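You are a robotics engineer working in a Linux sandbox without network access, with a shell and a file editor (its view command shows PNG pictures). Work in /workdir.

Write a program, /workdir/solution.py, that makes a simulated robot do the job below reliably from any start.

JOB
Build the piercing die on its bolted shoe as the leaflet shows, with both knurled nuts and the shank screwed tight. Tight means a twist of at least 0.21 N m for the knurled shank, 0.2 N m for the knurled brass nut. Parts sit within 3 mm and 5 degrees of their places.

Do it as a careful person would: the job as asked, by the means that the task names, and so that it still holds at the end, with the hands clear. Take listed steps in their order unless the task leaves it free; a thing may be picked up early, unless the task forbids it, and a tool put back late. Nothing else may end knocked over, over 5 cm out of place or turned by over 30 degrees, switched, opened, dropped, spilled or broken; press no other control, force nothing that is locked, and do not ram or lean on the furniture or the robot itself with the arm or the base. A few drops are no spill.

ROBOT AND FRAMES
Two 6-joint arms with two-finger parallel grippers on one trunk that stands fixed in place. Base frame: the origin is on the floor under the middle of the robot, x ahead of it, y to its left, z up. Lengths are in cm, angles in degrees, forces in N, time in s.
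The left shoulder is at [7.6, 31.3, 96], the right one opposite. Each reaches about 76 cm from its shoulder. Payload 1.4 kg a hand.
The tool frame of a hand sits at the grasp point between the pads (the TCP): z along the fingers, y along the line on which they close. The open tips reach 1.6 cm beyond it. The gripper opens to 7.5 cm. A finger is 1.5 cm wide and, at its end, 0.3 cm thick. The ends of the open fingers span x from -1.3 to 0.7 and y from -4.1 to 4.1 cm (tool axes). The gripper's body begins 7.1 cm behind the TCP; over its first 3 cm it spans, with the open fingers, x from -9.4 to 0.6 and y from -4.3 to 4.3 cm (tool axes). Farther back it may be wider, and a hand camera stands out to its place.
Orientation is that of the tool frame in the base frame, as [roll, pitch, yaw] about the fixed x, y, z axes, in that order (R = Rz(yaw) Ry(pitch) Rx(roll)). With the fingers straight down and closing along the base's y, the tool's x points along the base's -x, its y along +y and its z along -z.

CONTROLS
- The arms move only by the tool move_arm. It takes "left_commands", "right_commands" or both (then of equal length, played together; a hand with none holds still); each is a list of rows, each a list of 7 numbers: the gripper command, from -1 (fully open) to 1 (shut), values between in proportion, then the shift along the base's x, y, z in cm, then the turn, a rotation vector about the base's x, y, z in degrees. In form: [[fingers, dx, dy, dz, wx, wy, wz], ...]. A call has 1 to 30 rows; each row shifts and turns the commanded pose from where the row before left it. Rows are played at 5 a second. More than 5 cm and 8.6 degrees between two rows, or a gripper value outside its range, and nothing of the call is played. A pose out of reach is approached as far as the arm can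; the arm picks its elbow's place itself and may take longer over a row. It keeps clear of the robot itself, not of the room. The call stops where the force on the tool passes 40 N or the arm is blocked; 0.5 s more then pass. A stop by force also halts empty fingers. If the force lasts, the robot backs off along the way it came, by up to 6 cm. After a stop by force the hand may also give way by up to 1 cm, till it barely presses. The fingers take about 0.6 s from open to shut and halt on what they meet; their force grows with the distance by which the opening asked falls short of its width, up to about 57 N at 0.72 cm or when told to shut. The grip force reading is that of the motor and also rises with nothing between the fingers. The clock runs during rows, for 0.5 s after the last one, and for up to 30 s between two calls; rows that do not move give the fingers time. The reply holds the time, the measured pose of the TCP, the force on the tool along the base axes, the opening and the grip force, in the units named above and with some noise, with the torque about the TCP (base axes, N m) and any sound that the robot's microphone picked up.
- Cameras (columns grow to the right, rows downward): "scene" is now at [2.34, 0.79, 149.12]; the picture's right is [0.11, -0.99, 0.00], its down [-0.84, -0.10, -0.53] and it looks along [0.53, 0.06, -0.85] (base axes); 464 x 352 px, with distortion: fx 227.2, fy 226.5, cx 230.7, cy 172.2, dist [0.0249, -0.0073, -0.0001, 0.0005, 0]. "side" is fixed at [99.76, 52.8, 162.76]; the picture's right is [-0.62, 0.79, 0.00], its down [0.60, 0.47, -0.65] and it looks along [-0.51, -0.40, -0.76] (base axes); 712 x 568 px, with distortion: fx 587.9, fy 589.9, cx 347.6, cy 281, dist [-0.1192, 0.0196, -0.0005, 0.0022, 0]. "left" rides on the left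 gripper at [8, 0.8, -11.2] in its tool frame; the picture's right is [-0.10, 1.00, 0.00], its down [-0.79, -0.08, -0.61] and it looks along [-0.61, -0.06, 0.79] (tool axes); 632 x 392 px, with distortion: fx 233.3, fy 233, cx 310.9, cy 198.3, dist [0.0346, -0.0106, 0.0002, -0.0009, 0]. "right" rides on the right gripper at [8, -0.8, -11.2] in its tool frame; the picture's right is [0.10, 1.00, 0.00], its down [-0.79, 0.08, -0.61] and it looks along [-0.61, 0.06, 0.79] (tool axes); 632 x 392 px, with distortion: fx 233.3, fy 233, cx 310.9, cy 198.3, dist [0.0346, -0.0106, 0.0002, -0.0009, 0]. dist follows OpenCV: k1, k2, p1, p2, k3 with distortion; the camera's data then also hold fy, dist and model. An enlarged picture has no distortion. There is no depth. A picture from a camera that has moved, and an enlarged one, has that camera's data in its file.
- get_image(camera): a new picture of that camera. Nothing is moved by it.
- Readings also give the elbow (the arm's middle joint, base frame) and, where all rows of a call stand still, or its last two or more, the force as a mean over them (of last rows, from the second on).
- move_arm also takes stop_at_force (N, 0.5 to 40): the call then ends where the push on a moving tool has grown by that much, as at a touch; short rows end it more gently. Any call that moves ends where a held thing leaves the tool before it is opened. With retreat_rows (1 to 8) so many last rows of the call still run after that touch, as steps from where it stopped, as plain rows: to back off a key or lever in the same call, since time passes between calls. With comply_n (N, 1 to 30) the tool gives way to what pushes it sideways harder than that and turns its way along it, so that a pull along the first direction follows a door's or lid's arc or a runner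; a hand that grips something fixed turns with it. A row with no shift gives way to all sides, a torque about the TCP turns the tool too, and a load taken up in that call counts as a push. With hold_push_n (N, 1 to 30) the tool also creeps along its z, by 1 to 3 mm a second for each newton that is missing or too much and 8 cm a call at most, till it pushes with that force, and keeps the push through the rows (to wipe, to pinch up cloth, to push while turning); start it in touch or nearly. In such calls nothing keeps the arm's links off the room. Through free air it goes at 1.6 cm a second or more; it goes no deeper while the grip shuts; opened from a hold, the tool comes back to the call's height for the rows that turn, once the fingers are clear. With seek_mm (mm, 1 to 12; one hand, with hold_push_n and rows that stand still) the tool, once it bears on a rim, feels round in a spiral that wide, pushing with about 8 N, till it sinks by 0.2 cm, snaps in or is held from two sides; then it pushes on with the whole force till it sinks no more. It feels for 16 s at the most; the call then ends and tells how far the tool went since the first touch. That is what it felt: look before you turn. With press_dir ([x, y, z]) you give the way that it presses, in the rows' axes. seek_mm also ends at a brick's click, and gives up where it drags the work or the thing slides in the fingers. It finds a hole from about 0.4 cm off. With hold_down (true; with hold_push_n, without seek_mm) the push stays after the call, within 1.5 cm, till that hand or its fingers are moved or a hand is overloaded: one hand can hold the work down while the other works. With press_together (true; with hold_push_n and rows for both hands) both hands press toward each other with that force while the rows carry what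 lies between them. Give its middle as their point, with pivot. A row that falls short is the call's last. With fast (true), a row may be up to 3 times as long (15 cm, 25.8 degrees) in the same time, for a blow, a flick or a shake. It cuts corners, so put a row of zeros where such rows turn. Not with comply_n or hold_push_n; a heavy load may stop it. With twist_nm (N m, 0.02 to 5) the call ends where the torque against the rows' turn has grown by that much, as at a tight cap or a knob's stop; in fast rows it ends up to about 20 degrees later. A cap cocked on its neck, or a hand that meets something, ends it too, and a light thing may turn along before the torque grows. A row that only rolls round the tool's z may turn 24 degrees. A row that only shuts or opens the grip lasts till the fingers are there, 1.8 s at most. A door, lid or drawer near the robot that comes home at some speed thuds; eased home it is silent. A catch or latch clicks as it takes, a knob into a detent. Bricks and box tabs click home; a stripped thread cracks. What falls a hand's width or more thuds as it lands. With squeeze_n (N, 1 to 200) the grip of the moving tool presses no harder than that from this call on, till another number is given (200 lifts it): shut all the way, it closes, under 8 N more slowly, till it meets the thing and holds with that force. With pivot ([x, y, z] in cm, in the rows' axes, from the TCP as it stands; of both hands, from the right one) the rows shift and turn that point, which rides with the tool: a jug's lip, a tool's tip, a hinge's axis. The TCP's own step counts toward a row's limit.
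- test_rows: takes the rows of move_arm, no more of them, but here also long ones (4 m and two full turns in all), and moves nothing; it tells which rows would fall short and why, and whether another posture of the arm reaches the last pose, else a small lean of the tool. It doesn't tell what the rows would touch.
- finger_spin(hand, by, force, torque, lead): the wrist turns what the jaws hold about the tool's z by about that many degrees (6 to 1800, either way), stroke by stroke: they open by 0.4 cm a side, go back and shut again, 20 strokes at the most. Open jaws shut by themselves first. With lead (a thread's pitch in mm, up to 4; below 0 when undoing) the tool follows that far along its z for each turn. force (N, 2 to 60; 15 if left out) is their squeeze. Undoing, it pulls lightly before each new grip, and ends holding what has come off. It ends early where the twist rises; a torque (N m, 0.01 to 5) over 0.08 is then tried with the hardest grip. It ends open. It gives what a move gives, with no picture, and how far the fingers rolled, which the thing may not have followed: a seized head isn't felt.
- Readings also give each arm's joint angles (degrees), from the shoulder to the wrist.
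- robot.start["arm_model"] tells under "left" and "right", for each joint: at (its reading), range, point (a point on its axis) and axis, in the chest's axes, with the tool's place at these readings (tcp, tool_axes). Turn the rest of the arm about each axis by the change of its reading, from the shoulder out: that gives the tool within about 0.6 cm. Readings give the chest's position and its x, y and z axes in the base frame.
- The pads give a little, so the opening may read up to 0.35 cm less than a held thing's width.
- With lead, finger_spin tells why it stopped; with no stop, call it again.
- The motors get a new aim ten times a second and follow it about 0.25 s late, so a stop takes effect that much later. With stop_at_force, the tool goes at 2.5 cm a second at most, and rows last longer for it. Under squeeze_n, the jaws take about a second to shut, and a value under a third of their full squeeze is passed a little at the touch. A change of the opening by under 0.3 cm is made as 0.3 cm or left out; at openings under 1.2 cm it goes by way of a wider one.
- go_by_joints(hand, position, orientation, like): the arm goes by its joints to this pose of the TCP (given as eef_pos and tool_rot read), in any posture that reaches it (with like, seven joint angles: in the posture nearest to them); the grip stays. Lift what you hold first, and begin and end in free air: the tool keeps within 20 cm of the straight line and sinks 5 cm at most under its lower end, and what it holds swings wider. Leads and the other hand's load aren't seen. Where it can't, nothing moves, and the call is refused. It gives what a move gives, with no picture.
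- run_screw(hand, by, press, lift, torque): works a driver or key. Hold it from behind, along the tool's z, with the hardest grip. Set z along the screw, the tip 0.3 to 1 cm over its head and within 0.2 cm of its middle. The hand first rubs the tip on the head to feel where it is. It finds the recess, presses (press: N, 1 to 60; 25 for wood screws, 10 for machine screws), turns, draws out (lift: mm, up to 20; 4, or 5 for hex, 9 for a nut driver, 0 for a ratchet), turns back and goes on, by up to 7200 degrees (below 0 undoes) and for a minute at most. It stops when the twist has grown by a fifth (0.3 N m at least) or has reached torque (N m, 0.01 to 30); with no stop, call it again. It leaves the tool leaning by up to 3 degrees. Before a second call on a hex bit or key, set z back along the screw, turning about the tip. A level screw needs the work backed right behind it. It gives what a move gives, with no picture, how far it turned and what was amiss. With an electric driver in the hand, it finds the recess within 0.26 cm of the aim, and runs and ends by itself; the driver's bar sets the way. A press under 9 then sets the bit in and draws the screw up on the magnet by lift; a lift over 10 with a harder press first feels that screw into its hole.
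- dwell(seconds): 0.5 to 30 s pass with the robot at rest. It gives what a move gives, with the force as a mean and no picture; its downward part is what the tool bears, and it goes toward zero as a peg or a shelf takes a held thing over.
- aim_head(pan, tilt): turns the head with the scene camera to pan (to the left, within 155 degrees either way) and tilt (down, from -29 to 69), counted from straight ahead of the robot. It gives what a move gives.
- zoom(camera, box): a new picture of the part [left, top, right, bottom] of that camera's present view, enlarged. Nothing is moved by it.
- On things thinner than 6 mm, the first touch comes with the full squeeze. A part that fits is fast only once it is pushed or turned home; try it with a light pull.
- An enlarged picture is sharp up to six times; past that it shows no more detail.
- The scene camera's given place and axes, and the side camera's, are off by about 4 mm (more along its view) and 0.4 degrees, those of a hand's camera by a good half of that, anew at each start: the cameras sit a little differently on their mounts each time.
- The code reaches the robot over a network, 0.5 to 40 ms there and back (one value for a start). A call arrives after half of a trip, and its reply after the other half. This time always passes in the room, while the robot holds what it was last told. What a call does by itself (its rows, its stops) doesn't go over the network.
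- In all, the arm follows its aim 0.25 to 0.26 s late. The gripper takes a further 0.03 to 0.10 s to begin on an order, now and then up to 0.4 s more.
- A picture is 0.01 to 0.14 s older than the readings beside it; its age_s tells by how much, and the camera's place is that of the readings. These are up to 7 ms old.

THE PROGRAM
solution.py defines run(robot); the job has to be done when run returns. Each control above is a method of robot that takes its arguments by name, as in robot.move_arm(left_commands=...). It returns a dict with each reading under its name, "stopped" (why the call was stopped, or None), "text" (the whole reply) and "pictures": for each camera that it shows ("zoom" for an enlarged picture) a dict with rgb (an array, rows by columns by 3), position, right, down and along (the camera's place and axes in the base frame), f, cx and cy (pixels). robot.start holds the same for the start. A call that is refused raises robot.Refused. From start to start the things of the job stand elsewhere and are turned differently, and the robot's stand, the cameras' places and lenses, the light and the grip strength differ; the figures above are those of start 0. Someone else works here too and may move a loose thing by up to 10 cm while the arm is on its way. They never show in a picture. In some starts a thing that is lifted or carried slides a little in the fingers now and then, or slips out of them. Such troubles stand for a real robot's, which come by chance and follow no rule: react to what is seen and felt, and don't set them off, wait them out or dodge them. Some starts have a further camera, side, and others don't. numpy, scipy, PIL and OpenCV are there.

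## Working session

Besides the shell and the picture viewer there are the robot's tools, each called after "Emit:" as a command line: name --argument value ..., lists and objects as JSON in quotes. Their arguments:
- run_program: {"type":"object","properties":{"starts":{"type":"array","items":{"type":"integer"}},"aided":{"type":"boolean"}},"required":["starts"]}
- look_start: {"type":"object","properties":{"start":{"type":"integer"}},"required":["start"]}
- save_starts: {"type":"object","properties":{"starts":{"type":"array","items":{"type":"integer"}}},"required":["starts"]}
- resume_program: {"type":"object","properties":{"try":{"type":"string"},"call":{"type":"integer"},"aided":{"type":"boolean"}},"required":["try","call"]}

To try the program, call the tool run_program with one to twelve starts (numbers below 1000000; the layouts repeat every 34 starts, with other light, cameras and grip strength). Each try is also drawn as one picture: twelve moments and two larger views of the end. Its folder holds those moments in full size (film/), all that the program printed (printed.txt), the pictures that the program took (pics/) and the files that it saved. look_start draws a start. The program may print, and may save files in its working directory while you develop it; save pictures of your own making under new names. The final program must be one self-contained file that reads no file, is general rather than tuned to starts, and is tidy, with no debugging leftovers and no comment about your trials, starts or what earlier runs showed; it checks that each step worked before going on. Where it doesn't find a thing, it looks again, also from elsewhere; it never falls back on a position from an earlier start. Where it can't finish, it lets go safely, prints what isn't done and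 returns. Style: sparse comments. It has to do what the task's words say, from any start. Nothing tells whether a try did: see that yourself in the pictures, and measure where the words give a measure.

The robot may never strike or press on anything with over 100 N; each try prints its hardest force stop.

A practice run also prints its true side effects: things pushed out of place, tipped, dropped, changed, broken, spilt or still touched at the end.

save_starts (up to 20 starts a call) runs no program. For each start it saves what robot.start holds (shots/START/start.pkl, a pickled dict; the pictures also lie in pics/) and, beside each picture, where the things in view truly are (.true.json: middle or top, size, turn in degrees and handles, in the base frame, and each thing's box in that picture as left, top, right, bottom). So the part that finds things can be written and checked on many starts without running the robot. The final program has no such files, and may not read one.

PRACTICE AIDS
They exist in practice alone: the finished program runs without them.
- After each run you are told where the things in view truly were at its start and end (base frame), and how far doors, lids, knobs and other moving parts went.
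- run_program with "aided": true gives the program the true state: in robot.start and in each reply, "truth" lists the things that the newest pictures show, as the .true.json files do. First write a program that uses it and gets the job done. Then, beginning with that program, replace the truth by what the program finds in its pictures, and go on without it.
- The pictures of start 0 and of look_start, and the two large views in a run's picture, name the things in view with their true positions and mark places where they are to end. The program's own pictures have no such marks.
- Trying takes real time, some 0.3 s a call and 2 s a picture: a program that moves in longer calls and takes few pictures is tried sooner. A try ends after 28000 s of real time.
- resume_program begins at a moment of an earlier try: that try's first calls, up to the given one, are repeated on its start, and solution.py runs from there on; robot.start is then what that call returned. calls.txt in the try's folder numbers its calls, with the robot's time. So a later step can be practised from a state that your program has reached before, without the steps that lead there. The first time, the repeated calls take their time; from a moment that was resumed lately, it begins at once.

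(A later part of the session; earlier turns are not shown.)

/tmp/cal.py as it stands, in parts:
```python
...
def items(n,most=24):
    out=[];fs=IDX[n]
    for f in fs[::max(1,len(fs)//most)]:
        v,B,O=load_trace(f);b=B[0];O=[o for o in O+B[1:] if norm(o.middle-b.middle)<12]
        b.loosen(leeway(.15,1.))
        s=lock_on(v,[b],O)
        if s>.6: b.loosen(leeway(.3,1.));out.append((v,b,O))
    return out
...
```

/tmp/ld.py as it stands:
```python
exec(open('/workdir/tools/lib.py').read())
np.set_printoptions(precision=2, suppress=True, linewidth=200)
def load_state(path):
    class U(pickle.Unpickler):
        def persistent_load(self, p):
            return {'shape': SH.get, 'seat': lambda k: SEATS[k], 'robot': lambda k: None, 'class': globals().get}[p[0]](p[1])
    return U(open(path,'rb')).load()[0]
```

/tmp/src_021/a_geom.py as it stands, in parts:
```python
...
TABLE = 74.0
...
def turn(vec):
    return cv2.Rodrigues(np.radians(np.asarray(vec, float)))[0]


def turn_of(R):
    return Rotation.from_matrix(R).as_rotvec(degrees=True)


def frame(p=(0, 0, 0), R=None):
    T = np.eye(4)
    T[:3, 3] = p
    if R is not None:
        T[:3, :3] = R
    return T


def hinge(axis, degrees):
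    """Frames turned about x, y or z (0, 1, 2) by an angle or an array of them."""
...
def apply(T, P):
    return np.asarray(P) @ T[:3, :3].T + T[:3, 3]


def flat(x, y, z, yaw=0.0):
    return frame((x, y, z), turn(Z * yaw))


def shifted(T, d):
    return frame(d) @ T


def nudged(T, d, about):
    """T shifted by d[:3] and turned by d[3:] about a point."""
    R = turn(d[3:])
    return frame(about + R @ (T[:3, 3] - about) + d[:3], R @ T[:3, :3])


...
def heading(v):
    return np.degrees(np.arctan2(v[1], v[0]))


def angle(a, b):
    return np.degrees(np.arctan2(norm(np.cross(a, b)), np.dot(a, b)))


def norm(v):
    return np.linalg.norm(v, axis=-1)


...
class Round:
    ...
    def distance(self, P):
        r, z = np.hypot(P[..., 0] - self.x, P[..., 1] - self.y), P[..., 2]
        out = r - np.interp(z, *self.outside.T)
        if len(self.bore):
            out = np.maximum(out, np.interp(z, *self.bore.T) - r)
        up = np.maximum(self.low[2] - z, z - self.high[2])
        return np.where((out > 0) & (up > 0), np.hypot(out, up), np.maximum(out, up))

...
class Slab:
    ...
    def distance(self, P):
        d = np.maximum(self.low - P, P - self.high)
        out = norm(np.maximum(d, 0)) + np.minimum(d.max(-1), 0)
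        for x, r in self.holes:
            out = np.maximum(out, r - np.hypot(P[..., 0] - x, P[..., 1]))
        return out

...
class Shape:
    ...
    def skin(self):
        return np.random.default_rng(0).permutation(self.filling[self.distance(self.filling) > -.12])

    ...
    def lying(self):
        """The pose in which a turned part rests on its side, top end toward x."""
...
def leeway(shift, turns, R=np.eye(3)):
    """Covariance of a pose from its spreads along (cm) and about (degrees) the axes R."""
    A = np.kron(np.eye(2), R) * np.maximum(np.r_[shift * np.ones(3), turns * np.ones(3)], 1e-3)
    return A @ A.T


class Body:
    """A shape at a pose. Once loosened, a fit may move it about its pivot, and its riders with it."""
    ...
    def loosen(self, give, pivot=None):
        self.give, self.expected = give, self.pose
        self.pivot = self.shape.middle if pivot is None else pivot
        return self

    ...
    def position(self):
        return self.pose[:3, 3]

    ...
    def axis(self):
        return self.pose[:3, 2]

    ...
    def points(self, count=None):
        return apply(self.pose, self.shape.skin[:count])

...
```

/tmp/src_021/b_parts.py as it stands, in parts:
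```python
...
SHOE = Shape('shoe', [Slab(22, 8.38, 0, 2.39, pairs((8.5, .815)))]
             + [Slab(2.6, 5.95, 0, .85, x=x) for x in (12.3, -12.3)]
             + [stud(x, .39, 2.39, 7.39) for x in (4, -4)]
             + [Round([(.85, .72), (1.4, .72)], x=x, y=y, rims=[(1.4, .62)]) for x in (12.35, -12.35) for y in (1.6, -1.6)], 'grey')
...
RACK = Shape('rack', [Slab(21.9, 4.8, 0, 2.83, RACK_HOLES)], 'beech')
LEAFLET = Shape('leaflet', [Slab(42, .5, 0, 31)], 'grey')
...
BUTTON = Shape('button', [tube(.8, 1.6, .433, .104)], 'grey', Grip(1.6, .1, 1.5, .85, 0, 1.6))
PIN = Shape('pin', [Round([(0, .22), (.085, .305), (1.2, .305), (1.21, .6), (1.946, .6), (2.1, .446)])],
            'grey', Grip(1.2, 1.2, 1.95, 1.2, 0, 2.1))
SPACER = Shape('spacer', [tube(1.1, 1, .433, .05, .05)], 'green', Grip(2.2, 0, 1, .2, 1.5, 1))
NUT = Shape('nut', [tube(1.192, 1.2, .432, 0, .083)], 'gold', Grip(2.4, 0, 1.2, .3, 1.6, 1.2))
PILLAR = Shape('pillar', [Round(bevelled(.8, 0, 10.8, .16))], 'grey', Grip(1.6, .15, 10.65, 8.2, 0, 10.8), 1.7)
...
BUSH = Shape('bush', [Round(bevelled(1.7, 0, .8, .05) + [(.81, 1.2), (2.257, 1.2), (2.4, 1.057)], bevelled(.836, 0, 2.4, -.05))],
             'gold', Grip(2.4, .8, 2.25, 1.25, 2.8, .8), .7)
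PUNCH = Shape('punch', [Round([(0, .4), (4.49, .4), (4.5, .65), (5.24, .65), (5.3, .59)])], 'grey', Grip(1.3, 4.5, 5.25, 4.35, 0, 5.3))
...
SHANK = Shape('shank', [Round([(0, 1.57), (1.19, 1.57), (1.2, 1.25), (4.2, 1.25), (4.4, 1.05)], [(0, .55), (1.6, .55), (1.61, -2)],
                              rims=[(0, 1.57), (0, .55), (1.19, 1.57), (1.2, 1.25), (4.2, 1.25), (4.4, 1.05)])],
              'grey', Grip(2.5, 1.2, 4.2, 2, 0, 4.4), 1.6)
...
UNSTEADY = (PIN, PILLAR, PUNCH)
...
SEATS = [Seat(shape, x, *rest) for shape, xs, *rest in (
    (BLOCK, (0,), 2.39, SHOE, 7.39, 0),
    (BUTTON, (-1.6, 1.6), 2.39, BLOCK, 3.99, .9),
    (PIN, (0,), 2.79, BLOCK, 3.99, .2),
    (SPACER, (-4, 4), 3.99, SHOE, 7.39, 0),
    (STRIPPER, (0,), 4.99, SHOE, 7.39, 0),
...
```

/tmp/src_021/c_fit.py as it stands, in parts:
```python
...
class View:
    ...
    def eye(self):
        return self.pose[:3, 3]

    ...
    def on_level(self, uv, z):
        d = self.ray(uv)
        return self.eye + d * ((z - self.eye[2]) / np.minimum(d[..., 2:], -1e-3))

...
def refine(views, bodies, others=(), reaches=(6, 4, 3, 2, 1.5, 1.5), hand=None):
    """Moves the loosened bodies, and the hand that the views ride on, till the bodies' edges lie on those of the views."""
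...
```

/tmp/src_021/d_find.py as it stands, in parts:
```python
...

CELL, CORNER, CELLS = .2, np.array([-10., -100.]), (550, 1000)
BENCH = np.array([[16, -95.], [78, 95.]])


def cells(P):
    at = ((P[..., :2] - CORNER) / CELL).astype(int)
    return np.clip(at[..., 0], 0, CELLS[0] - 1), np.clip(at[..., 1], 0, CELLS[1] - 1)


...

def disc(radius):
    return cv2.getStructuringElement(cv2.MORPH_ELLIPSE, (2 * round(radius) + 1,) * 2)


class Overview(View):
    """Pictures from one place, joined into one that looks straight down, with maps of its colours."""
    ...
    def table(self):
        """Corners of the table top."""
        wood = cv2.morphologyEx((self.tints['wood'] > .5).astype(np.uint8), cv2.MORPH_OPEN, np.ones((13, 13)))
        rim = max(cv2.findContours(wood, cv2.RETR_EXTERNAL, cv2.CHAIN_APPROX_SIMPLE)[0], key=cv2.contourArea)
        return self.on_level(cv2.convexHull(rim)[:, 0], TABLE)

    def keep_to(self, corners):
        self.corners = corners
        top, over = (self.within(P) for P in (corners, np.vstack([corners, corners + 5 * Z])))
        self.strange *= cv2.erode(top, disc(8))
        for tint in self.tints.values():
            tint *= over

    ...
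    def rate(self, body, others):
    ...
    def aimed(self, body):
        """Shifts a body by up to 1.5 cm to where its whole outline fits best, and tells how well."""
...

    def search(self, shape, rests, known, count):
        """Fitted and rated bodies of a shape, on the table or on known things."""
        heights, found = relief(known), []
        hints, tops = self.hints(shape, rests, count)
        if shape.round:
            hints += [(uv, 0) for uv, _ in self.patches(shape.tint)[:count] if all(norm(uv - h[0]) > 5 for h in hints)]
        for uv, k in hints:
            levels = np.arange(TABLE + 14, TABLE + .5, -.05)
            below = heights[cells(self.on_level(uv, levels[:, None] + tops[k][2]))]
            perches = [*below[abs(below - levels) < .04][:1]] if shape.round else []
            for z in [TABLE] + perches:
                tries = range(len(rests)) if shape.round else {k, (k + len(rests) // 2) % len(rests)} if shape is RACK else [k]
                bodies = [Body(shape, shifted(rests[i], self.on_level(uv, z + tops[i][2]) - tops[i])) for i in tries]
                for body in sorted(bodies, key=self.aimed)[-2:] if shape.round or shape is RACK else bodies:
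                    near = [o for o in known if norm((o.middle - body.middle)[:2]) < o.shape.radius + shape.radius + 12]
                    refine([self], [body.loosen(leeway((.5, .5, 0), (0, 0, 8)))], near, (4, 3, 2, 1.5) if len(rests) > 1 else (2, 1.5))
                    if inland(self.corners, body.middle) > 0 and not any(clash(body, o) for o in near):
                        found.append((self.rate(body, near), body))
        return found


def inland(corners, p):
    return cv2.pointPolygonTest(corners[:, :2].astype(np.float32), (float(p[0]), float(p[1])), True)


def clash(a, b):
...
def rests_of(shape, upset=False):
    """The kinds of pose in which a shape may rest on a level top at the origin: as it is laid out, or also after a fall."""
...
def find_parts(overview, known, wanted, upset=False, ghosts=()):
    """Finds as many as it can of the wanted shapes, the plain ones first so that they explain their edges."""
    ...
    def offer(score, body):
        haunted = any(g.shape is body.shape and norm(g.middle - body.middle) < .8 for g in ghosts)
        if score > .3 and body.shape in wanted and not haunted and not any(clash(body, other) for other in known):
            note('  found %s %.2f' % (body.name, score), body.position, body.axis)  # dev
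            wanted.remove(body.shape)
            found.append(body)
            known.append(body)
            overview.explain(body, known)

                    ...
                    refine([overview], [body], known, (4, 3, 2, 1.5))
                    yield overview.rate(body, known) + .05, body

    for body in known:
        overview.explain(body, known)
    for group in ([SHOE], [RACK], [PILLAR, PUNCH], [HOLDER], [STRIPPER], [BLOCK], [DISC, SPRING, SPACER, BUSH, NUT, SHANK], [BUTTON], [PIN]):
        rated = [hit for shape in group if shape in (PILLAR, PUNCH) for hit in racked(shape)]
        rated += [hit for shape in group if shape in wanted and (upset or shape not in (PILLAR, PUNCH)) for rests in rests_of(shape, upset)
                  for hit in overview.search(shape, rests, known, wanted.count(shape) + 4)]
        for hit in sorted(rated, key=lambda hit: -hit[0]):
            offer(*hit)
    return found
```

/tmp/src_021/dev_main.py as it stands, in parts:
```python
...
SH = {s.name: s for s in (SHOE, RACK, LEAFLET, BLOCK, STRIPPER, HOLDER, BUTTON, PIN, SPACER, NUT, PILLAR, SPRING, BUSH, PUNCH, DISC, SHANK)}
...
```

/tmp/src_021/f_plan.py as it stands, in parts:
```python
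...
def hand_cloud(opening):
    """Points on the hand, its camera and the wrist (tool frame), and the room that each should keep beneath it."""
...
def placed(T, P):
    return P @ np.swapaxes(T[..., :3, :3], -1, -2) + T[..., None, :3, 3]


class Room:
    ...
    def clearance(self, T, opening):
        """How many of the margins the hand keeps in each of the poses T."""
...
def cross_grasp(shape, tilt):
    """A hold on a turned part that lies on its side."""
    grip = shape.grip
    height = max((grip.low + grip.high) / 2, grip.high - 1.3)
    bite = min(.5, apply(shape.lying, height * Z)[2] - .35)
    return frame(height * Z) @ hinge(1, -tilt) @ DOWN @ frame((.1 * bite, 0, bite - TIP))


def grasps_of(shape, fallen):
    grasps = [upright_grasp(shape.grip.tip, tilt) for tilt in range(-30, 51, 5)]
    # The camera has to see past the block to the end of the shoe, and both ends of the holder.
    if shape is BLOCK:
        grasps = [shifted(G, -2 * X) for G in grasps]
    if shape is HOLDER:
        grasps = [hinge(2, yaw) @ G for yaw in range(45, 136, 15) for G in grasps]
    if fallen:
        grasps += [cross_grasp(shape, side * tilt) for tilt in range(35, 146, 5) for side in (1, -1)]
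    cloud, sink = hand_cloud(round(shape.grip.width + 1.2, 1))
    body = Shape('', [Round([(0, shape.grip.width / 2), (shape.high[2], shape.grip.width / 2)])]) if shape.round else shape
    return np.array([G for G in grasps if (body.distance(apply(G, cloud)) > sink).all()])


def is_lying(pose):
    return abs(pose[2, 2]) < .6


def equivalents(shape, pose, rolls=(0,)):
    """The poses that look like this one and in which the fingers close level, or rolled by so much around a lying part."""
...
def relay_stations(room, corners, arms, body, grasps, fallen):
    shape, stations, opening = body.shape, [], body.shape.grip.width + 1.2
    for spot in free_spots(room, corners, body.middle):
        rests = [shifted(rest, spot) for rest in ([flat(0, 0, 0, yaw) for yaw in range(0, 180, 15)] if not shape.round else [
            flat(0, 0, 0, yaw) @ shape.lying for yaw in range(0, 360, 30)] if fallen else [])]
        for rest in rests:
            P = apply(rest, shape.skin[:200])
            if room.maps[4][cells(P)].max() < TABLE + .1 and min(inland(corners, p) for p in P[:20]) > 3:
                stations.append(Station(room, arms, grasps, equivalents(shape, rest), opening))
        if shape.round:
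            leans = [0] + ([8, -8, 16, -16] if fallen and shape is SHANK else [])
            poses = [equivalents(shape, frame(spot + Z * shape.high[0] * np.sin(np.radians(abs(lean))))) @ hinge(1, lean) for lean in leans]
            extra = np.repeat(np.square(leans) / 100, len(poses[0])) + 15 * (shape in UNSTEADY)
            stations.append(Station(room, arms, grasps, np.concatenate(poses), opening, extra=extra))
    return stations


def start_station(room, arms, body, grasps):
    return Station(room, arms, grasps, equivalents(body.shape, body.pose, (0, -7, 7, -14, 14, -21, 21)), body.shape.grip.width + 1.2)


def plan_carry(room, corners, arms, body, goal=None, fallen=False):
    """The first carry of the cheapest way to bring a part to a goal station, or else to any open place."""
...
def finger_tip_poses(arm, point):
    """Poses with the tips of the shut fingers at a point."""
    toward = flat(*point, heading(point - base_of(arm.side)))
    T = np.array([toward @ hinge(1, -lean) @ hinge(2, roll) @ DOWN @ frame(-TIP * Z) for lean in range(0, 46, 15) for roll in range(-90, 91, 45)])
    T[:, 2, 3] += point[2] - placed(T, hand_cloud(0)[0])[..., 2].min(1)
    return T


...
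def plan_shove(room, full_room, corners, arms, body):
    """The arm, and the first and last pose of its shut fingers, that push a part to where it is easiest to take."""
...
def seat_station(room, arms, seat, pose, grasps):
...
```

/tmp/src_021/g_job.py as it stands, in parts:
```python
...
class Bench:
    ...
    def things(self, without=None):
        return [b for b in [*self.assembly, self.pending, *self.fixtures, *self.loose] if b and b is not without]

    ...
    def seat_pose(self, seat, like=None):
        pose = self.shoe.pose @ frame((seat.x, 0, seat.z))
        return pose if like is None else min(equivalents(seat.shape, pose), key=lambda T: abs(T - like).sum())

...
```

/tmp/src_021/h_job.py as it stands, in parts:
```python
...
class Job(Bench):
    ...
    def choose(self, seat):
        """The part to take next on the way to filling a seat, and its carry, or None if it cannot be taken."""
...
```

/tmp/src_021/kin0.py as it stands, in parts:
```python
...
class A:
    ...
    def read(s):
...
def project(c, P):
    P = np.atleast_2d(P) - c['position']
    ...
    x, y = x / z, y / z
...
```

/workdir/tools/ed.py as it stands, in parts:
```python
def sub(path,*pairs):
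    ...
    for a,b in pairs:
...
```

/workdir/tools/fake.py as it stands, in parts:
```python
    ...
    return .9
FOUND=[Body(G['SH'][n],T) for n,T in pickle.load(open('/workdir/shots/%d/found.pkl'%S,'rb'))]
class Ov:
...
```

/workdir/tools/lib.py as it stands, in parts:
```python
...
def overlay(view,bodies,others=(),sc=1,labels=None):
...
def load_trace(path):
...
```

View /workdir/pics/m.png

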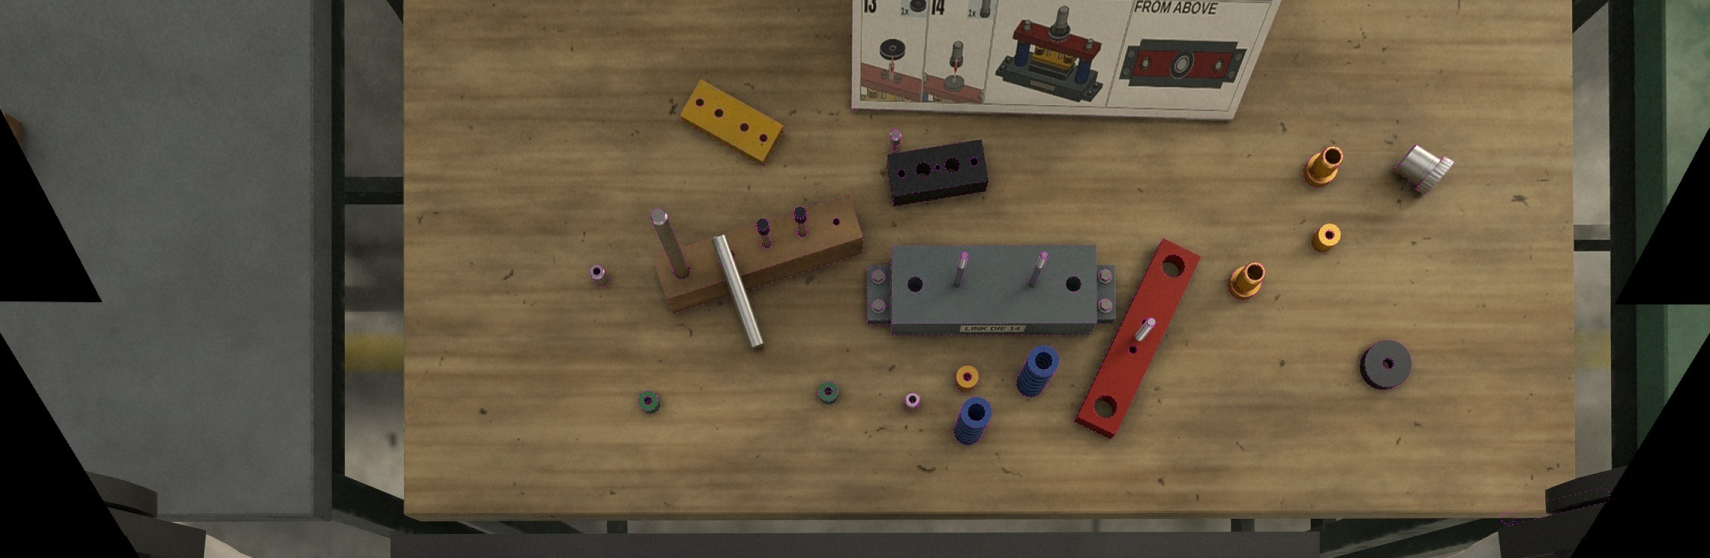

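```bash
cd /workdir && cat src/a_geom.py | sed -n 1,400p
```

```text
from collections import namedtuple
from contextlib import suppress
from functools import cached_property, lru_cache, partial

import cv2
import numpy as np
from scipy.linalg import block_diag
from scipy.spatial.transform import Rotation

X, Y, Z = np.eye(3)
TABLE = 74.0


# ---------------------------------------------------------------- frames

def turn(vec):
    return cv2.Rodrigues(np.radians(np.asarray(vec, float)))[0]


def turn_of(R):
    return Rotation.from_matrix(R).as_rotvec(degrees=True)


def frame(p=(0, 0, 0), R=None):
    T = np.eye(4)
    T[:3, 3] = p
    if R is not None:
        T[:3, :3] = R
    return T


def hinge(axis, degrees):
    """Frames turned about x, y or z (0, 1, 2) by an angle or an array of them."""
    a, i, j = np.radians(degrees), (axis + 1) % 3, (axis + 2) % 3
    T = np.tile(np.eye(4), np.shape(a) + (1, 1))
    T[..., i, i] = T[..., j, j] = np.cos(a)
    T[..., j, i], T[..., i, j] = np.sin(a), -np.sin(a)
    return T


def inv(T):
    return np.linalg.inv(T)


def apply(T, P):
    return np.asarray(P) @ T[:3, :3].T + T[:3, 3]


def flat(x, y, z, yaw=0.0):
    return frame((x, y, z), turn(Z * yaw))


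def shifted(T, d):
    return frame(d) @ T


def nudged(T, d, about):
    """T shifted by d[:3] and turned by d[3:] about a point."""
    R = turn(d[3:])
    return frame(about + R @ (T[:3, 3] - about) + d[:3], R @ T[:3, :3])


def difference(A, B, point=np.zeros(3)):
    """The shift of a point of a frame, and the turn, that lead from pose A to pose B."""
    return np.r_[apply(B, point) - apply(A, point), turn_of(B[:3, :3] @ A[:3, :3].T)]


def heading(v):
    return np.degrees(np.arctan2(v[1], v[0]))


def angle(a, b):
    return np.degrees(np.arctan2(norm(np.cross(a, b)), np.dot(a, b)))


def norm(v):
    return np.linalg.norm(v, axis=-1)


def unit(v):
    return v / (norm(v)[..., None] + 1e-12)


def wrap(a, period=360.0):
    return (a + period / 2) % period - period / 2


def swing(a, b):
    """The smallest turn that takes direction a to direction b."""
    return turn(unit(np.cross(a, b)) * angle(a, b))


# ---------------------------------------------------------------- solids

def segment(a, b, step):
    a, b = np.asarray(a, float), np.asarray(b, float)
    n = max(2, int(norm(b - a) / step))
    return a + np.outer((np.arange(n) + .5) / n, b - a), np.tile(unit(b - a), (n, 1))


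def circle(x, y, z, r, step):
    n = max(12, int(2 * np.pi * r / step))
    a = (np.arange(n) + .5) * 2 * np.pi / n
    return np.c_[x + r * np.cos(a), y + r * np.sin(a), np.full(n, z)], np.c_[-np.sin(a), np.cos(a), np.zeros(n)]


class Round:
    """A turned solid along z, given by (z, radius) corners of its outside and of its bore."""

    def __init__(self, outside, bore=(), x=0.0, y=0.0, rims=None):
        self.outside, self.bore = np.array(outside, float), np.array(bore, float)
        self.x, self.y = x, y
        self.rims = list(outside) + list(bore) if rims is None else rims
        r = self.outside[:, 1].max()
        self.low = np.array([x - r, y - r, self.outside[0, 0]])
        self.high = np.array([x + r, y + r, self.outside[-1, 0]])

    def distance(self, P):
        r, z = np.hypot(P[..., 0] - self.x, P[..., 1] - self.y), P[..., 2]
        out = r - np.interp(z, *self.outside.T)
        if len(self.bore):
            out = np.maximum(out, np.interp(z, *self.bore.T) - r)
        up = np.maximum(self.low[2] - z, z - self.high[2])
        return np.where((out > 0) & (up > 0), np.hypot(out, up), np.maximum(out, up))

    def edges(self, eye, step):
        found = [circle(self.x, self.y, z, r, step) for z, r in self.rims]
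        dx, dy = eye[0] - self.x, eye[1] - self.y
        for (z0, r), (z1, r1) in zip(self.outside, self.outside[1:]):
            if abs(r - r1) < 1e-6 and z1 - z0 > .25 and np.hypot(dx, dy) > 1.2 * r:
                for side in (1, -1):
                    a = np.arctan2(dy, dx) + side * np.arccos(r / np.hypot(dx, dy))
                    x, y = self.x + r * np.cos(a), self.y + r * np.sin(a)
                    found.append(segment((x, y, z0), (x, y, z1), step))
        return found


class Slab:
    """A box with upright holes, given as (x, radius), along its middle line."""

    def __init__(self, length, width, z0, z1, holes=(), x=0.0):
        self.low = np.array([x - length / 2, -width / 2, z0])
        self.high = np.array([x + length / 2, width / 2, z1])
        self.holes = holes

    def distance(self, P):
        d = np.maximum(self.low - P, P - self.high)
        out = norm(np.maximum(d, 0)) + np.minimum(d.max(-1), 0)
        for x, r in self.holes:
            out = np.maximum(out, r - np.hypot(P[..., 0] - x, P[..., 1]))
        return out

    def edges(self, eye, step):
        (x0, y0, z0), (x1, y1, z1) = self.low, self.high
        ring = [(x0, y0), (x1, y0), (x1, y1), (x0, y1)]
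        found = []
        for a, b in zip(ring, ring[1:] + ring[:1]):
            found += [segment((*a, z), (*b, z), 1.5 * step) for z in (z0, z1)]
            found.append(segment((*a, z0), (*a, z1), 1.5 * step))
        return found + [circle(x, 0, z1, r, step) for x, r in self.holes]


def crosses(solid, A, B, margin, samples=24):
    """Which of the lines from the points A to the point B pass through a solid."""
    D = B - A
    D = np.where(np.abs(D) < 1e-9, 1e-9, D)
    t0, t1 = (solid.low - max(margin, 0) - A) / D, (solid.high + max(margin, 0) - A) / D
    near, far = np.maximum(np.minimum(t0, t1).max(1), 0), np.minimum(np.maximum(t0, t1).min(1), 1)
    hit = far > near
    if hit.any():
        t = near[hit, None] + (far - near)[hit, None] * ((np.arange(samples) + .5) / samples) ** 1.5
        hit[hit] = solid.distance(A[hit, None] + t[..., None] * D[hit, None]).min(1) < margin
    return hit


class Finger:
    """One finger in the tool frame: a wedge whose inner face lies half the opening from the middle."""

    def __init__(self, side, opening):
        self.side, self.half = side, opening / 2
        ys = side * self.half, side * (self.half + 3.2)
        self.low, self.high = np.array([-9.6, min(ys), -7.3]), np.array([.65, max(ys), 1.6])

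    @staticmethod
    def back(z):
        return np.interp(z, (-5.6, -4.2, 1.6), (-9.6, -5.9, -.6))

    @staticmethod
    def thickness(z):
        return np.interp(z, (-6, -1.3, 1.6), (3.1, .76, .22))

    def distance(self, P):
        x, u, z = P[..., 0], self.side * P[..., 1] - self.half, P[..., 2]
        return np.max([x - .65, .74 * (self.back(z) - x), -u, .92 * (u - self.thickness(z)), z - 1.6, -7.3 - z], 0)


class Lines:
    """Edges without a body."""

    def __init__(self, lines):
        self.lines = np.array(lines)
        self.low, self.high = self.lines.min((0, 1)), self.lines.max((0, 1))

    def distance(self, P):
        return np.ones(P.shape[:-1])

    def edges(self, eye, step):
        return [segment(a, b, step) for a, b in self.lines]


class Shape:
    def __init__(self, name, solids, tint=None, grip=None, weight=0.0):
        self.name, self.solids, self.tint, self.grip, self.weight = name, solids, tint, grip, weight
        self.low = np.min([s.low for s in solids], 0)
        self.high = np.max([s.high for s in solids], 0)
        self.middle, self.radius = (self.low + self.high) / 2, norm(self.high - self.low) / 2
        self.round = len(solids) == 1 and isinstance(solids[0], Round)

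    def distance(self, P):
        return np.min([s.distance(P) for s in self.solids], 0)

    @cached_property
    def filling(self):
        axes = (np.linspace(a, b, int((b - a) / .15) + 2) for a, b in zip(self.low, self.high))
        P = np.stack(np.meshgrid(*axes), -1).reshape(-1, 3)
        return P[self.distance(P) < .03]

    @cached_property
    def centre(self):
        return self.filling.mean(0)

    @cached_property
    def skin(self):
        return np.random.default_rng(0).permutation(self.filling[self.distance(self.filling) > -.12])

    @cached_property
    def lying(self):
        """The pose in which a turned part rests on its side, top end toward x."""
        corners = self.solids[0].outside - (self.centre[2], 0)
        leans = np.radians(np.arange(-25, 25.1, .5))
        heights = (np.outer(np.cos(leans), corners[:, 1]) + np.outer(np.sin(leans), corners[:, 0])).max(1)
        R = turn(Y * (90 + np.degrees(leans[heights.argmin()])))
        return frame(Z * heights.min() - R @ Z * self.centre[2], R)


def leeway(shift, turns, R=np.eye(3)):
    """Covariance of a pose from its spreads along (cm) and about (degrees) the axes R."""
    A = np.kron(np.eye(2), R) * np.maximum(np.r_[shift * np.ones(3), turns * np.ones(3)], 1e-3)
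    return A @ A.T


class Body:
    """A shape at a pose. Once loosened, a fit may move it about its pivot, and its riders with it."""

    def __init__(self, shape, pose, riders=()):
        self.shape, self.pose, self.riders = shape, pose, riders
        self.give = self.expected = self.pivot = self.spread = None

    def loosen(self, give, pivot=None):
        self.give, self.expected = give, self.pose
        self.pivot = self.shape.middle if pivot is None else pivot
        return self

    def move_to(self, pose):
        move, self.pose = pose @ inv(self.pose), pose
        for rider in self.riders:
            rider.pose = move @ rider.pose
            if getattr(rider, 'expected', None) is not None:
                rider.expected = move @ rider.expected

    @property
    def name(self):
        return self.shape.name

    @property
    def position(self):
        return self.pose[:3, 3]

    @property
    def axis(self):
        return self.pose[:3, 2]

    @property
    def middle(self):
        return apply(self.pose, self.shape.middle)

    def points(self, count=None):
        return apply(self.pose, self.shape.skin[:count])

    def distance(self, P):
        return self.shape.distance(apply(inv(self.pose), P))

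    def edges(self, eye, step):
        eye = apply(inv(self.pose), eye)
        P, D = (np.vstack(v) for v in zip(*(e for s in self.shape.solids for e in s.edges(eye, step))))
        seen = ~np.any([crosses(s, P, eye, -.015) for s in self.shape.solids], 0)
        return P[seen], D[seen]

    def hides(self, P, eye, margin):
        way = unit(P - eye)
        near = norm(np.cross(self.middle - eye, way)) < self.shape.radius + .2
        if near.any():
            back = inv(self.pose)
            P, eye = apply(back, P[near]), apply(back, eye)
            near[near] = np.any([crosses(s, P, eye, margin) for s in self.shape.solids], 0)
        return near
```

```bash
cd /workdir && cat >> /tmp/ld.py <<'EOF'
class Drill(Job): pass
EOF
cat > /tmp/a.py <<'EOF'
exec(open('/tmp/ld.py').read())
for s in SH.values():
    if s.grip and s.round:
        G=grasps_of(s,True);G0=grasps_of(s,False)
        print(s.name,len(G0),len(G),[int(round(heading((-g[2,2],g[0,2])))) for g in G[len(G0):]])
EOF
python3 /tmp/a.py
```

```text
button 17 63 [35, -35, 40, -40, 45, -45, 50, -50, 55, -55, 60, -60, 65, -65, 70, -70, 75, -75, 80, -80, 85, -85, 90, -90, 95, -95, 100, -100, 105, -105, 110, -110, 115, -115, 120, -120, 125, -125, 130, -130, 135, -135, 140, -140, 145, -145]
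pin 17 63 [35, -35, 40, -40, 45, -45, 50, -50, 55, -55, 60, -60, 65, -65, 70, -70, 75, -75, 80, -80, 85, -85, 90, -90, 95, -95, 100, -100, 105, -105, 110, -110, 115, -115, 120, -120, 125, -125, 130, -130, 135, -135, 140, -140, 145, -145]
spacer 17 63 [35, -35, 40, -40, 45, -45, 50, -50, 55, -55, 60, -60, 65, -65, 70, -70, 75, -75, 80, -80, 85, -85, 90, -90, 95, -95, 100, -100, 105, -105, 110, -110, 115, -115, 120, -120, 125, -125, 130, -130, 135, -135, 140, -140, 145, -145]
nut 17 63 [35, -35, 40, -40, 45, -45, 50, -50, 55, -55, 60, -60, 65, -65, 70, -70, 75, -75, 80, -80, 85, -85, 90, -90, 95, -95, 100, -100, 105, -105, 110, -110, 115, -115, 120, -120, 125, -125, 130, -130, 135, -135, 140, -140, 145, -145]
pillar 17 61 [35, -35, 40, -40, 45, -45, 50, -50, 55, -55, 60, -60, 65, -65, 70, -70, 75, -75, 80, -80, 85, -85, 90, -90, 95, -95, 100, -100, 105, -105, 110, -110, 115, -115, 120, -120, 125, -125, 130, -130, 135, -135, 140, 145]
spring 17 63 [35, -35, 40, -40, 45, -45, 50, -50, 55, -55, 60, -60, 65, -65, 70, -70, 75, -75, 80, -80, 85, -85, 90, -90, 95, -95, 100, -100, 105, -105, 110, -110, 115, -115, 120, -120, 125, -125, 130, -130, 135, -135, 140, -140, 145, -145]
bush 17 63 [35, -35, 40, -40, 45, -45, 50, -50, 55, -55, 60, -60, 65, -65, 70, -70, 75, -75, 80, -80, 85, -85, 90, -90, 95, -95, 100, -100, 105, -105, 110, -110, 115, -115, 120, -120, 125, -125, 130, -130, 135, -135, 140, -140, 145, -145]
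punch 17 63 [35, -35, 40, -40, 45, -45, 50, -50, 55, -55, 60, -60, 65, -65, 70, -70, 75, -75, 80, -80, 85, -85, 90, -90, 95, -95, 100, -100, 105, -105, 110, -110, 115, -115, 120, -120, 125, -125, 130, -130, 135, -135, 140, -140, 145, -145]
disc 17 63 [35, -35, 40, -40, 45, -45, 50, -50, 55, -55, 60, -60, 65, -65, 70, -70, 75, -75, 80, -80, 85, -85, 90, -90, 95, -95, 100, -100, 105, -105, 110, -110, 115, -115, 120, -120, 125, -125, 130, -130, 135, -135, 140, -140, 145, -145]
shank 17 63 [35, -35, 40, -40, 45, -45, 50, -50, 55, -55, 60, -60, 65, -65, 70, -70, 75, -75, 80, -80, 85, -85, 90, -90, 95, -95, 100, -100, 105, -105, 110, -110, 115, -115, 120, -120, 125, -125, 130, -130, 135, -135, 140, -140, 145, -145]
```

```bash
cd /workdir && ls runs/021_start80/state; cat > /tmp/a.py <<'EOF'
exec(open('/tmp/ld.py').read())
import glob
job=load_state(sorted(glob.glob('/workdir/runs/021_start80/state/*.pkl'),key=lambda p:int(p.split('/')[-1][:-4]))[-1])
for b in job.loose: print(b.name,b.position,b.axis)
body=next(b for b in job.loose if b.shape is BUTTON and abs(b.axis[2])<.5)
room=job.room(body);G=grasps_of(BUTTON,True)
st=start_station(room,job.arms,body,G);print(st.cost.min(1))
# why
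T=(equivalents(BUTTON,body.pose)[:,None]@G).reshape(-1,4,4);T=T[T[:,2,2]<-.6]
print(room.clearance(T,2.8))
cloud,sink=hand_cloud(2.8);print(np.round((placed(T,cloud)[...,2]-sink).min(1)-TABLE,2))
seat=SEATS[2]
print(seat_station(room,job.arms,seat,job.seat_pose(seat),G).cost.min(0))
print(plan_carry(room,job.corners,job.arms,body,partial(seat_station,room,job.arms,seat,job.seat_pose(seat))))
EOF
python3 /tmp/a.py
```

```text
131.pkl
80.pkl
pillar [51.66 30.36 74.6 ] [ 0.   -0.01  1.  ]
pillar [51.87 35.35 74.6 ] [ 0.   -0.01  1.  ]
punch [51.45 25.86 74.6 ] [ 0.   -0.01  1.  ]
punch [51.3  21.86 74.6 ] [ 0. -0.  1.]
holder [ 29.72 -18.69  74.  ] [ 0. -0.  1.]
stripper [39.35 36.81 74.  ] [0. 0. 1.]
spring [ 35.54 -45.7   74.  ] [0. 0. 1.]
spring [57.54 -0.49 74.  ] [-0. -0.  1.]
nut [ 38.07 -52.42  74.  ] [-0.  0.  1.]
nut [ 40.2  -34.06  74.  ] [0. 0. 1.]
spacer [25.19 20.88 74.  ] [-0. -0.  1.]
disc [ 56.99 -39.92  74.  ] [ 0. -0.  1.]
spacer [28.49 10.28 74.  ] [-0. -0.  1.]
bush [ 24.89 -49.31  74.  ] [0. 0. 1.]
bush [ 48.79 -49.31  74.  ] [ 0. -0.  1.]
shank [ 55.69 -17.44  75.69] [-0.91  0.4  -0.1 ]
pin [31.28 31.65 74.  ] [ 0. -0.  1.]
button [38.66 23.51 74.8 ] [0.93 0.36 0.  ]
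[0.   2.94]
[0 0 0 0 0 0 0 0 0 0 1 3 6 7 7 7 7 7 7 7 7 7 7 0 0 0 0 0 0 0 0 2 5 7 7 7 7 7 7 7 6 3 0 0 0 0 7 7 7 7 7 7 7 7 7 7 6 3 1 0 0 0 0 0 0 0 0 0 0 0 0 0 3 6 7 7 7 7 7 7 7 5 2 0 0 0 0 0 0 0]
[-2.52 -1.44 -0.37 -2.46 -1.43 -0.41  0.12  0.14  0.16  0.18  0.21  0.25  0.29  0.33  0.28  0.22  0.18  0.14  0.1   0.07  0.04  0.02  0.01 -0.   -0.    0.01  0.02  0.04  0.07  0.1   0.14  0.18  0.22
  0.28  0.33  0.29  0.25  0.21  0.18  0.16  0.14  0.12 -0.41 -1.43 -2.46 -0.    0.01  0.02  0.04  0.07  0.1   0.14  0.18  0.22  0.28  0.33  0.29  0.25  0.21  0.18  0.16  0.14  0.12 -0.41 -1.43 -2.46
 -2.52 -1.44 -0.37 -2.46 -1.43 -0.41  0.12  0.14  0.16  0.18  0.21  0.25  0.29  0.33  0.28  0.22  0.18  0.14  0.1   0.07  0.04  0.02  0.01 -0.  ]
[6.56 5.38 3.95 3.12 2.67 0.54 0.5  0.54 0.69 1.69 1.99 2.39 2.86 2.63 3.28 4.02 4.84  inf  inf  inf  inf  inf  inf  inf  inf  inf  inf  inf  inf  inf  inf  inf  inf  inf  inf  inf  inf  inf  inf
  inf  inf  inf  inf  inf  inf  inf  inf  inf  inf  inf  inf  inf  inf  inf  inf  inf  inf  inf  inf  inf  inf  inf  inf]
None
```

```bash
cd /workdir && python3 - <<'EOF'
exec(open('tools/ed.py').read())
sub('f_plan.py',("""    bite = min(.5, apply(shape.lying, height * Z)[2] - .35)
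""","""    bite = min(.5, apply(shape.lying, height * Z)[2] - .35)
    # The fingers keep off the end on which the part may stand.
    spare = .25 + abs(turn(Y * tilt)[2]) @ (.65, 0, bite)
    height = max(height, spare) if abs(tilt) < 90 else min(height, shape.high[2] - spare)
"""))
EOF
cat > /tmp/lie.py <<'EOF'
exec(open('/tmp/ld.py').read())
job=load_state('/workdir/runs/021_start80/state/80.pkl')
for a in job.arms: a.error[:]=0
rng=np.random.default_rng(1)
names=sys.argv[1:] or 'button pin spacer nut pillar spring bush punch shank disc'.split()
for name in names:
  shape=SH[name]
  for kind in range(1,len(rests_of(shape,True))):
    out=[]
    for trial in range(8):
        S=int(rng.integers(14));F=[Body(SH[n],T) for n,T in pickle.load(open('/workdir/shots/%d/found.pkl'%S,'rb'))]
        job.shoe=next(b for b in F if b.shape is SHOE);job.fixtures=[b for b in F if b.shape in(RACK,LEAFLET)];job.loose=[b for b in F if b.shape.grip]
        y=job.shoe.position[1];job.corners=np.array([[23,y-64,74],[85,y-64,74],[85,y+64,74],[23,y+64,74.]])
        job.built={};seat=[s for s in SEATS if s.shape is shape][-1]
        for s in SEATS[:SEATS.index(seat)]:
            b=next(b for b in job.loose if b.shape is s.shape);job.loose.remove(b);b.pose=job.seat_pose(s);job.built[s]=b
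        body=next(b for b in job.loose if b.shape is shape);rests=rests_of(shape,True)[kind];was=body.position.copy()
        while True:
            body.pose=flat(*(was[:2]+rng.normal(size=2)*7),TABLE,rng.uniform(0,360))@rests[0]
            if inland(job.corners,body.middle)>2 and min(o.distance(body.points(300)).min() for o in job.things(body))>.2: break
        p0=body.middle;chain=[]
        for hop in range(6):
            b,c=job.choose(seat)
            if not c:
                plan=plan_shove(job.room(body),job.room(),job.corners,job.arms,body)
                chain.append('shove' if plan else 'NONE');break
            chain.append('%s%.0f'%(c.arm.name[0],heading((-c.grasp[2,2],c.grasp[0,2]))))
            if hop==0: chain[0]='c%.0f '%c.cost+chain[0]
            if c.final: break
            end=c.end;place=apply(end,shape.middle);body.pose=end if is_lying(end) else flat(*end[:2,3],TABLE);body.pose=shifted(body.pose,(place-body.middle)*(1,1,0))
        else: chain.append('LOOP')
        out.append('(%.0f,%.0f) '%tuple(p0[:2])+' '.join(chain))
    print(name,'lying' if is_lying(rests[0]) else 'upside',' | '.join(out),flush=True)
EOF
time python3 /tmp/lie.py
```

```text
button lying (59,9) shove | (35,29) shove | (59,-2) shove | (69,3) shove | (50,28) shove | (37,23) shove | (58,31) shove | (58,-3) shove
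pin upside (45,15) shove | (66,33) shove | (48,1) shove | (43,60) shove | (38,27) shove | (28,31) shove | (33,35) shove | (33,29) shove
pin lying (41,42) c42 l90 l55 r5 | (59,16) c44 l105 l55 r10 | (41,53) c39 l55 l0 | (36,-8) c42 l95 l55 r0 | (55,23) c42 l-85 l55 l0 | (43,45) c41 l55 l0 | (60,37) c43 l90 l55 l5 | (62,-8) shove
spacer lying (37,25) c8 l-50 | (35,31) c7 l55 | (58,41) c13 l-90 r-40 | (67,29) c7 l-40 | (44,20) c12 l-40 | (40,19) c7 l-40 | (78,22) NONE | (37,26) c7 l-40
nut lying (44,-38) c6 r-40 | (34,-1) c7 l-50 | (32,-26) c10 r90 r-40 | (49,-1) shove | (35,-4) c7 l-45 | (43,-15) c10 r-90 l-40 | (32,-11) c10 r-90 r-40 | (30,-14) c8 r60
pillar lying (70,12) c13 l-45 | (61,28) c15 l100 l55 | (62,33) c10 l-60 | (45,50) c7 l55 | (59,6) shove | (41,41) c7 l55 | (57,41) c7 l55 | (39,67) c8 l-60
spring lying (61,5) c7 l-40 | (56,-42) c7 r-40 | (49,-43) c7 r-40 | (59,-25) c7 r50 | (67,-61) shove | (54,-52) c7 r-40 | (26,-41) c7 r50 | (43,-44) c9 r60
bush upside (52,13) c19 l-145 l-55 | (34,-12) c16 r145 l-55 | (61,-0) c17 l-135 l-55 | (49,-39) c17 r145 l-55 | (63,0) c16 r-135 l-55 | (51,-23) c16 r145 l-55 | (47,-15) c16 r-145 l-55 | (56,-27) c16 r145 l-55
bush lying (68,-3) c20 r-60 l-55 | (62,10) c17 l-125 l-55 | (60,-34) c14 r-120 l-55 | (27,-55) c13 r110 l-55 | (47,-37) c14 r-110 r-55 | (60,-43) c14 r-55 | (61,-15) c16 r-80 l-55 | (43,-23) c13 r110 l-55
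punch upside (46,22) shove | (53,38) shove | (43,21) shove | (70,46) shove | (38,42) shove | (51,67) shove | (44,15) shove | (47,29) shove
punch lying (47,13) c11 l-85 l50 | (56,20) c18 l120 l50 | (61,31) shove | (69,11) shove | (78,27) NONE | (61,2) shove | (59,20) c11 l-75 l50 | (55,50) c11 l-75 l50
shank upside (53,-22) c14 r140 l-45 | (36,-29) c14 r-135 r-45 | (37,7) c14 r140 l-45 | (63,-50) c14 r-135 r-50 | (44,-58) c14 r-130 r-45 | (66,-7) c14 r-135 r-45 | (57,-12) c14 r140 l-45 | (47,-61) c14 r-130 r-45
shank lying (52,-34) c6 r-45 | (73,-47) shove | (56,-27) c10 r-95 r-45 | (52,-37) c10 r100 r-45 | (68,-61) shove | (54,-30) c10 r100 l-45 | (30,-31) c8 r60 | (60,6) c12 l95 l-45
real	1m15.776s
user	1m33.256s
sys	0m0.756s
```

```bash
cd /workdir && cat > /tmp/a.py <<'EOF'
exec(open('/tmp/ld.py').read())
for shape in (BUTTON,PIN,NUT,SPACER,PUNCH,BUSH):
    print(shape.name)
    cloud,sink=hand_cloud(round(shape.grip.width+1.2,1))
    for t in (-60,-55,-50,-45,-40,-35,35,40,45,50,55,60,120,125,130,135,140,145,-120,-125,-135,-145):
        G=cross_grasp(shape,t)
        rests=dict(up=np.eye(4),ly=shape.lying,ly2=shape.lying@hinge(2,180),down=frame(shape.high[2]*Z)@hinge(1,180))
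        s=''
        for n,R in rests.items():
            T=R@G;lean=angle(T[:3,2],-Z)
            if lean<62: s+=' %s lean %.0f gap %.2f'%(n,lean,(apply(T,cloud)[:,2]-sink).min())
        if shape in(BUTTON,PIN): print('  ',t,s)
EOF
python3 /tmp/a.py
```

```text
button
   -60  up lean 60 gap -4.23 ly2 lean 30 gap 0.07
   -55  up lean 55 gap -3.24 ly2 lean 35 gap 0.04
   -50  up lean 50 gap -2.22 ly2 lean 40 gap 0.02
   -45  up lean 45 gap -1.21 ly2 lean 45 gap 0.01
   -40  up lean 40 gap -0.20 ly2 lean 50 gap -0.00
   -35  up lean 35 gap 0.31 ly2 lean 55 gap -0.59
   35  up lean 35 gap 0.23 ly lean 55 gap -3.48
   40  up lean 40 gap 0.23 ly lean 50 gap -2.46
   45  up lean 45 gap 0.23 ly lean 45 gap -1.43
   50  up lean 50 gap 0.23 ly lean 40 gap -0.41
   55  up lean 55 gap -0.34 ly lean 35 gap 0.12
   60  up lean 60 gap -1.73 ly lean 30 gap 0.14
   120  ly lean 30 gap 0.07 down lean 60 gap -4.23
   125  ly lean 35 gap 0.04 down lean 55 gap -3.24
   130  ly lean 40 gap 0.02 down lean 50 gap -2.22
   135  ly lean 45 gap 0.01 down lean 45 gap -1.21
   140  ly lean 50 gap -0.00 down lean 40 gap -0.20
   145  ly lean 55 gap -0.59 down lean 35 gap 0.31
   -120  ly2 lean 30 gap 0.14 down lean 60 gap -1.73
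   -125  ly2 lean 35 gap 0.12 down lean 55 gap -0.34
   -135  ly2 lean 45 gap -1.43 down lean 45 gap 0.23
   -145  ly2 lean 55 gap -3.48 down lean 35 gap 0.23
pin
   -60  up lean 60 gap -3.61 ly2 lean 30 gap 0.05
   -55  up lean 55 gap -2.60 ly2 lean 35 gap 0.02
   -50  up lean 50 gap -1.57 ly2 lean 40 gap -0.01
   -45  up lean 45 gap -0.53 ly2 lean 45 gap -0.04
   -40  up lean 40 gap 0.50 ly2 lean 50 gap -0.06
   -35  up lean 35 gap 1.05 ly2 lean 55 gap -0.65
   35  up lean 35 gap 0.99 ly lean 55 gap -3.58
   40  up lean 40 gap 0.96 ly lean 50 gap -2.54
   45  up lean 45 gap 0.94 ly lean 45 gap -1.51
   50  up lean 50 gap 0.92 ly lean 40 gap -0.47
   55  up lean 55 gap 0.32 ly lean 35 gap 0.07
   60  up lean 60 gap -1.08 ly lean 30 gap 0.10
   120  ly lean 30 gap 0.05 down lean 60 gap -4.25
   125  ly lean 35 gap 0.02 down lean 55 gap -3.25
   130  ly lean 40 gap -0.01 down lean 50 gap -2.23
   135  ly lean 45 gap -0.04 down lean 45 gap -1.22
   140  ly lean 50 gap -0.06 down lean 40 gap -0.21
   145  ly lean 55 gap -0.65 down lean 35 gap 0.30
   -120  ly2 lean 30 gap 0.10 down lean 60 gap -1.71
   -125  ly2 lean 35 gap 0.07 down lean 55 gap -0.33
   -135  ly2 lean 45 gap -1.51 down lean 45 gap 0.25
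   -145  ly2 lean 55 gap -3.58 down lean 35 gap 0.24
nut
spacer
punch
bush
```

```bash
cd /workdir && python3 - <<'EOF'
exec(open('tools/ed.py').read())
sub('f_plan.py',
("for tilt in range(35, 146, 5) for side in (1, -1)]","for tilt in np.arange(35, 146, 2.5) for side in (1, -1)]"),
("if fallen and shape is SHANK else [])","if fallen and shape not in UNSTEADY else [])"),
("for lean in range(0, 46, 15) for roll","for lean in (0, 15, 30, 45, 53) for roll"))
sub('d_find.py',
("""BENCH = np.array([[16, -95.], [78, 95.]])
""","""BENCH = np.array([[16, -95.], [78, 95.]])
TIPPINGS = np.array([turn((a, b, 0)) for a in range(-12, 13, 2) for b in range(-12, 13, 2)])
"""),
("""def disc(radius):""","""def settled(view, body, heights):
    \"\"\"The pose in which a body rests on the things under it, and still shows in the same place of a view.\"\"\"
    uv, pose = view.project(body.points(50)), body.pose
    for _ in range(5):
        centre = apply(pose, body.shape.centre)
        P = centre + (apply(pose, body.shape.skin[:500]) - centre) @ TIPPINGS.swapaxes(1, 2)
        lifts = (heights[cells(P)] - P[..., 2]).max(1)
        k = (lifts - 2 * TIPPINGS[:, 2, 2]).argmin()
        pose, P = nudged(pose, np.r_[0, 0, lifts[k], turn_of(TIPPINGS[k])], centre), P[k, :50] + lifts[k] * Z
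        seen = view.on_level(uv, P[:, 2:])
        yaw = np.angle(np.vdot(*((Q - Q.mean(0)) @ (1, 1j, 0) for Q in (P, seen))), True)
        pose = nudged(pose, np.r_[.7 * (seen - P).mean(0), 0, 0, yaw], P.mean(0))
    return pose


def disc(radius):"""),
("""                    if inland(self.corners, body.middle) > 0 and not any(clash(body, o) for o in near):
                        found.append((self.rate(body, near), body))
        return found
""","""                    fits = [(0, body)]
                    if upset and z == TABLE and heights[cells(body.points(200))].max() > TABLE + .3:
                        askew = Body(shape, settled(self, body, heights))
                        self.aimed(askew)
                        refine([self], [askew.loosen(leeway((.4, .4, .05), (2, 2, 5)))], near, (4, 3, 2, 1.5))
                        fits.append((.06, askew))
                    found += [(self.rate(body, near) - doubt, body) for doubt, body in fits
                              if inland(self.corners, body.middle) > RIM and not any(clash(body, o) for o in near)]
        return found
"""),
("""    def search(self, shape, rests, known, count):
        \"\"\"Fitted and rated bodies of a shape, on the table or on known things.\"\"\"
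""","""    def search(self, shape, rests, known, count, upset):
        \"\"\"Fitted and rated bodies of a shape, on the table or on known things, or after a fall also leaning on them.\"\"\"
"""),
("known, wanted.count(shape) + 4)]","known, wanted.count(shape) + 4, upset)]"),
("CELL, CORNER, CELLS = .2, np.array([-10., -100.]), (550, 1000)\n","CELL, CORNER, CELLS = .2, np.array([-10., -100.]), (550, 1000)\n"),
("BENCH = np.array([[16, -95.], [78, 95.]])\n","BENCH, RIM = np.array([[16, -95.], [78, 95.]]), 1.6\n"),
("""        haunted = any(g.shape is body.shape and norm(g.middle - body.middle) < .8 for g in ghosts)
        if score > .3 and body.shape in wanted and not haunted and not any(clash(body, other) for other in known):
""","""        if score > .3 and body.shape in wanted and not any(clash(body, other) for other in known):
"""),
("""        for hit in sorted(rated, key=lambda hit: -hit[0]):
""","""        rated = [(score - .15 * sum(g.shape is body.shape and norm(g.middle - body.middle) < 2 for g in ghosts), body) for score, body in rated]
        for hit in sorted(rated, key=lambda hit: -hit[0]):
"""))
EOF
cat > /tmp/a.py <<'EOF'
exec(open('/tmp/ld.py').read())
v,bodies,_=load_trace('/workdir/runs/021_start69/tr/0067_survey.pkl')
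ov=Overview([v]);ov.keep_to(ov.table());print(ov.corners[:,:2].round(0).tolist())
known=[b for b in bodies if not (b.shape is PILLAR and b.position[0]<30)]
t=time.time();f=find_parts(ov,known,[PILLAR],True);print(time.time()-t,[b.middle for b in f])
im=overlay(ov,f,known);u,w=ov.project(f[0].middle).astype(int)
cv2.imwrite('/workdir/pics/m.png',cv2.resize(im[max(w-150,0):w+150,max(u-200,0):u+200,::-1],None,fx=2,fy=2))
EOF
python3 /tmp/a.py
```

```text
[[78.0, -79.0], [77.0, -80.0], [39.0, -80.0], [38.0, -80.0], [25.0, -80.0], [25.0, -80.0], [21.0, -77.0], [21.0, -77.0], [21.0, -76.0], [20.0, -73.0], [20.0, -62.0], [20.0, 8.0], [20.0, 18.0], [20.0, 33.0], [21.0, 48.0], [21.0, 49.0], [21.0, 50.0], [21.0, 50.0], [45.0, 50.0], [58.0, 50.0], [75.0, 50.0], [78.0, 50.0]]
  found pillar 0.45 [39.39 10.48 74.68] [0.85 0.37 0.38]
2.851288318634033 [array([43.98, 12.48, 76.71])]
```

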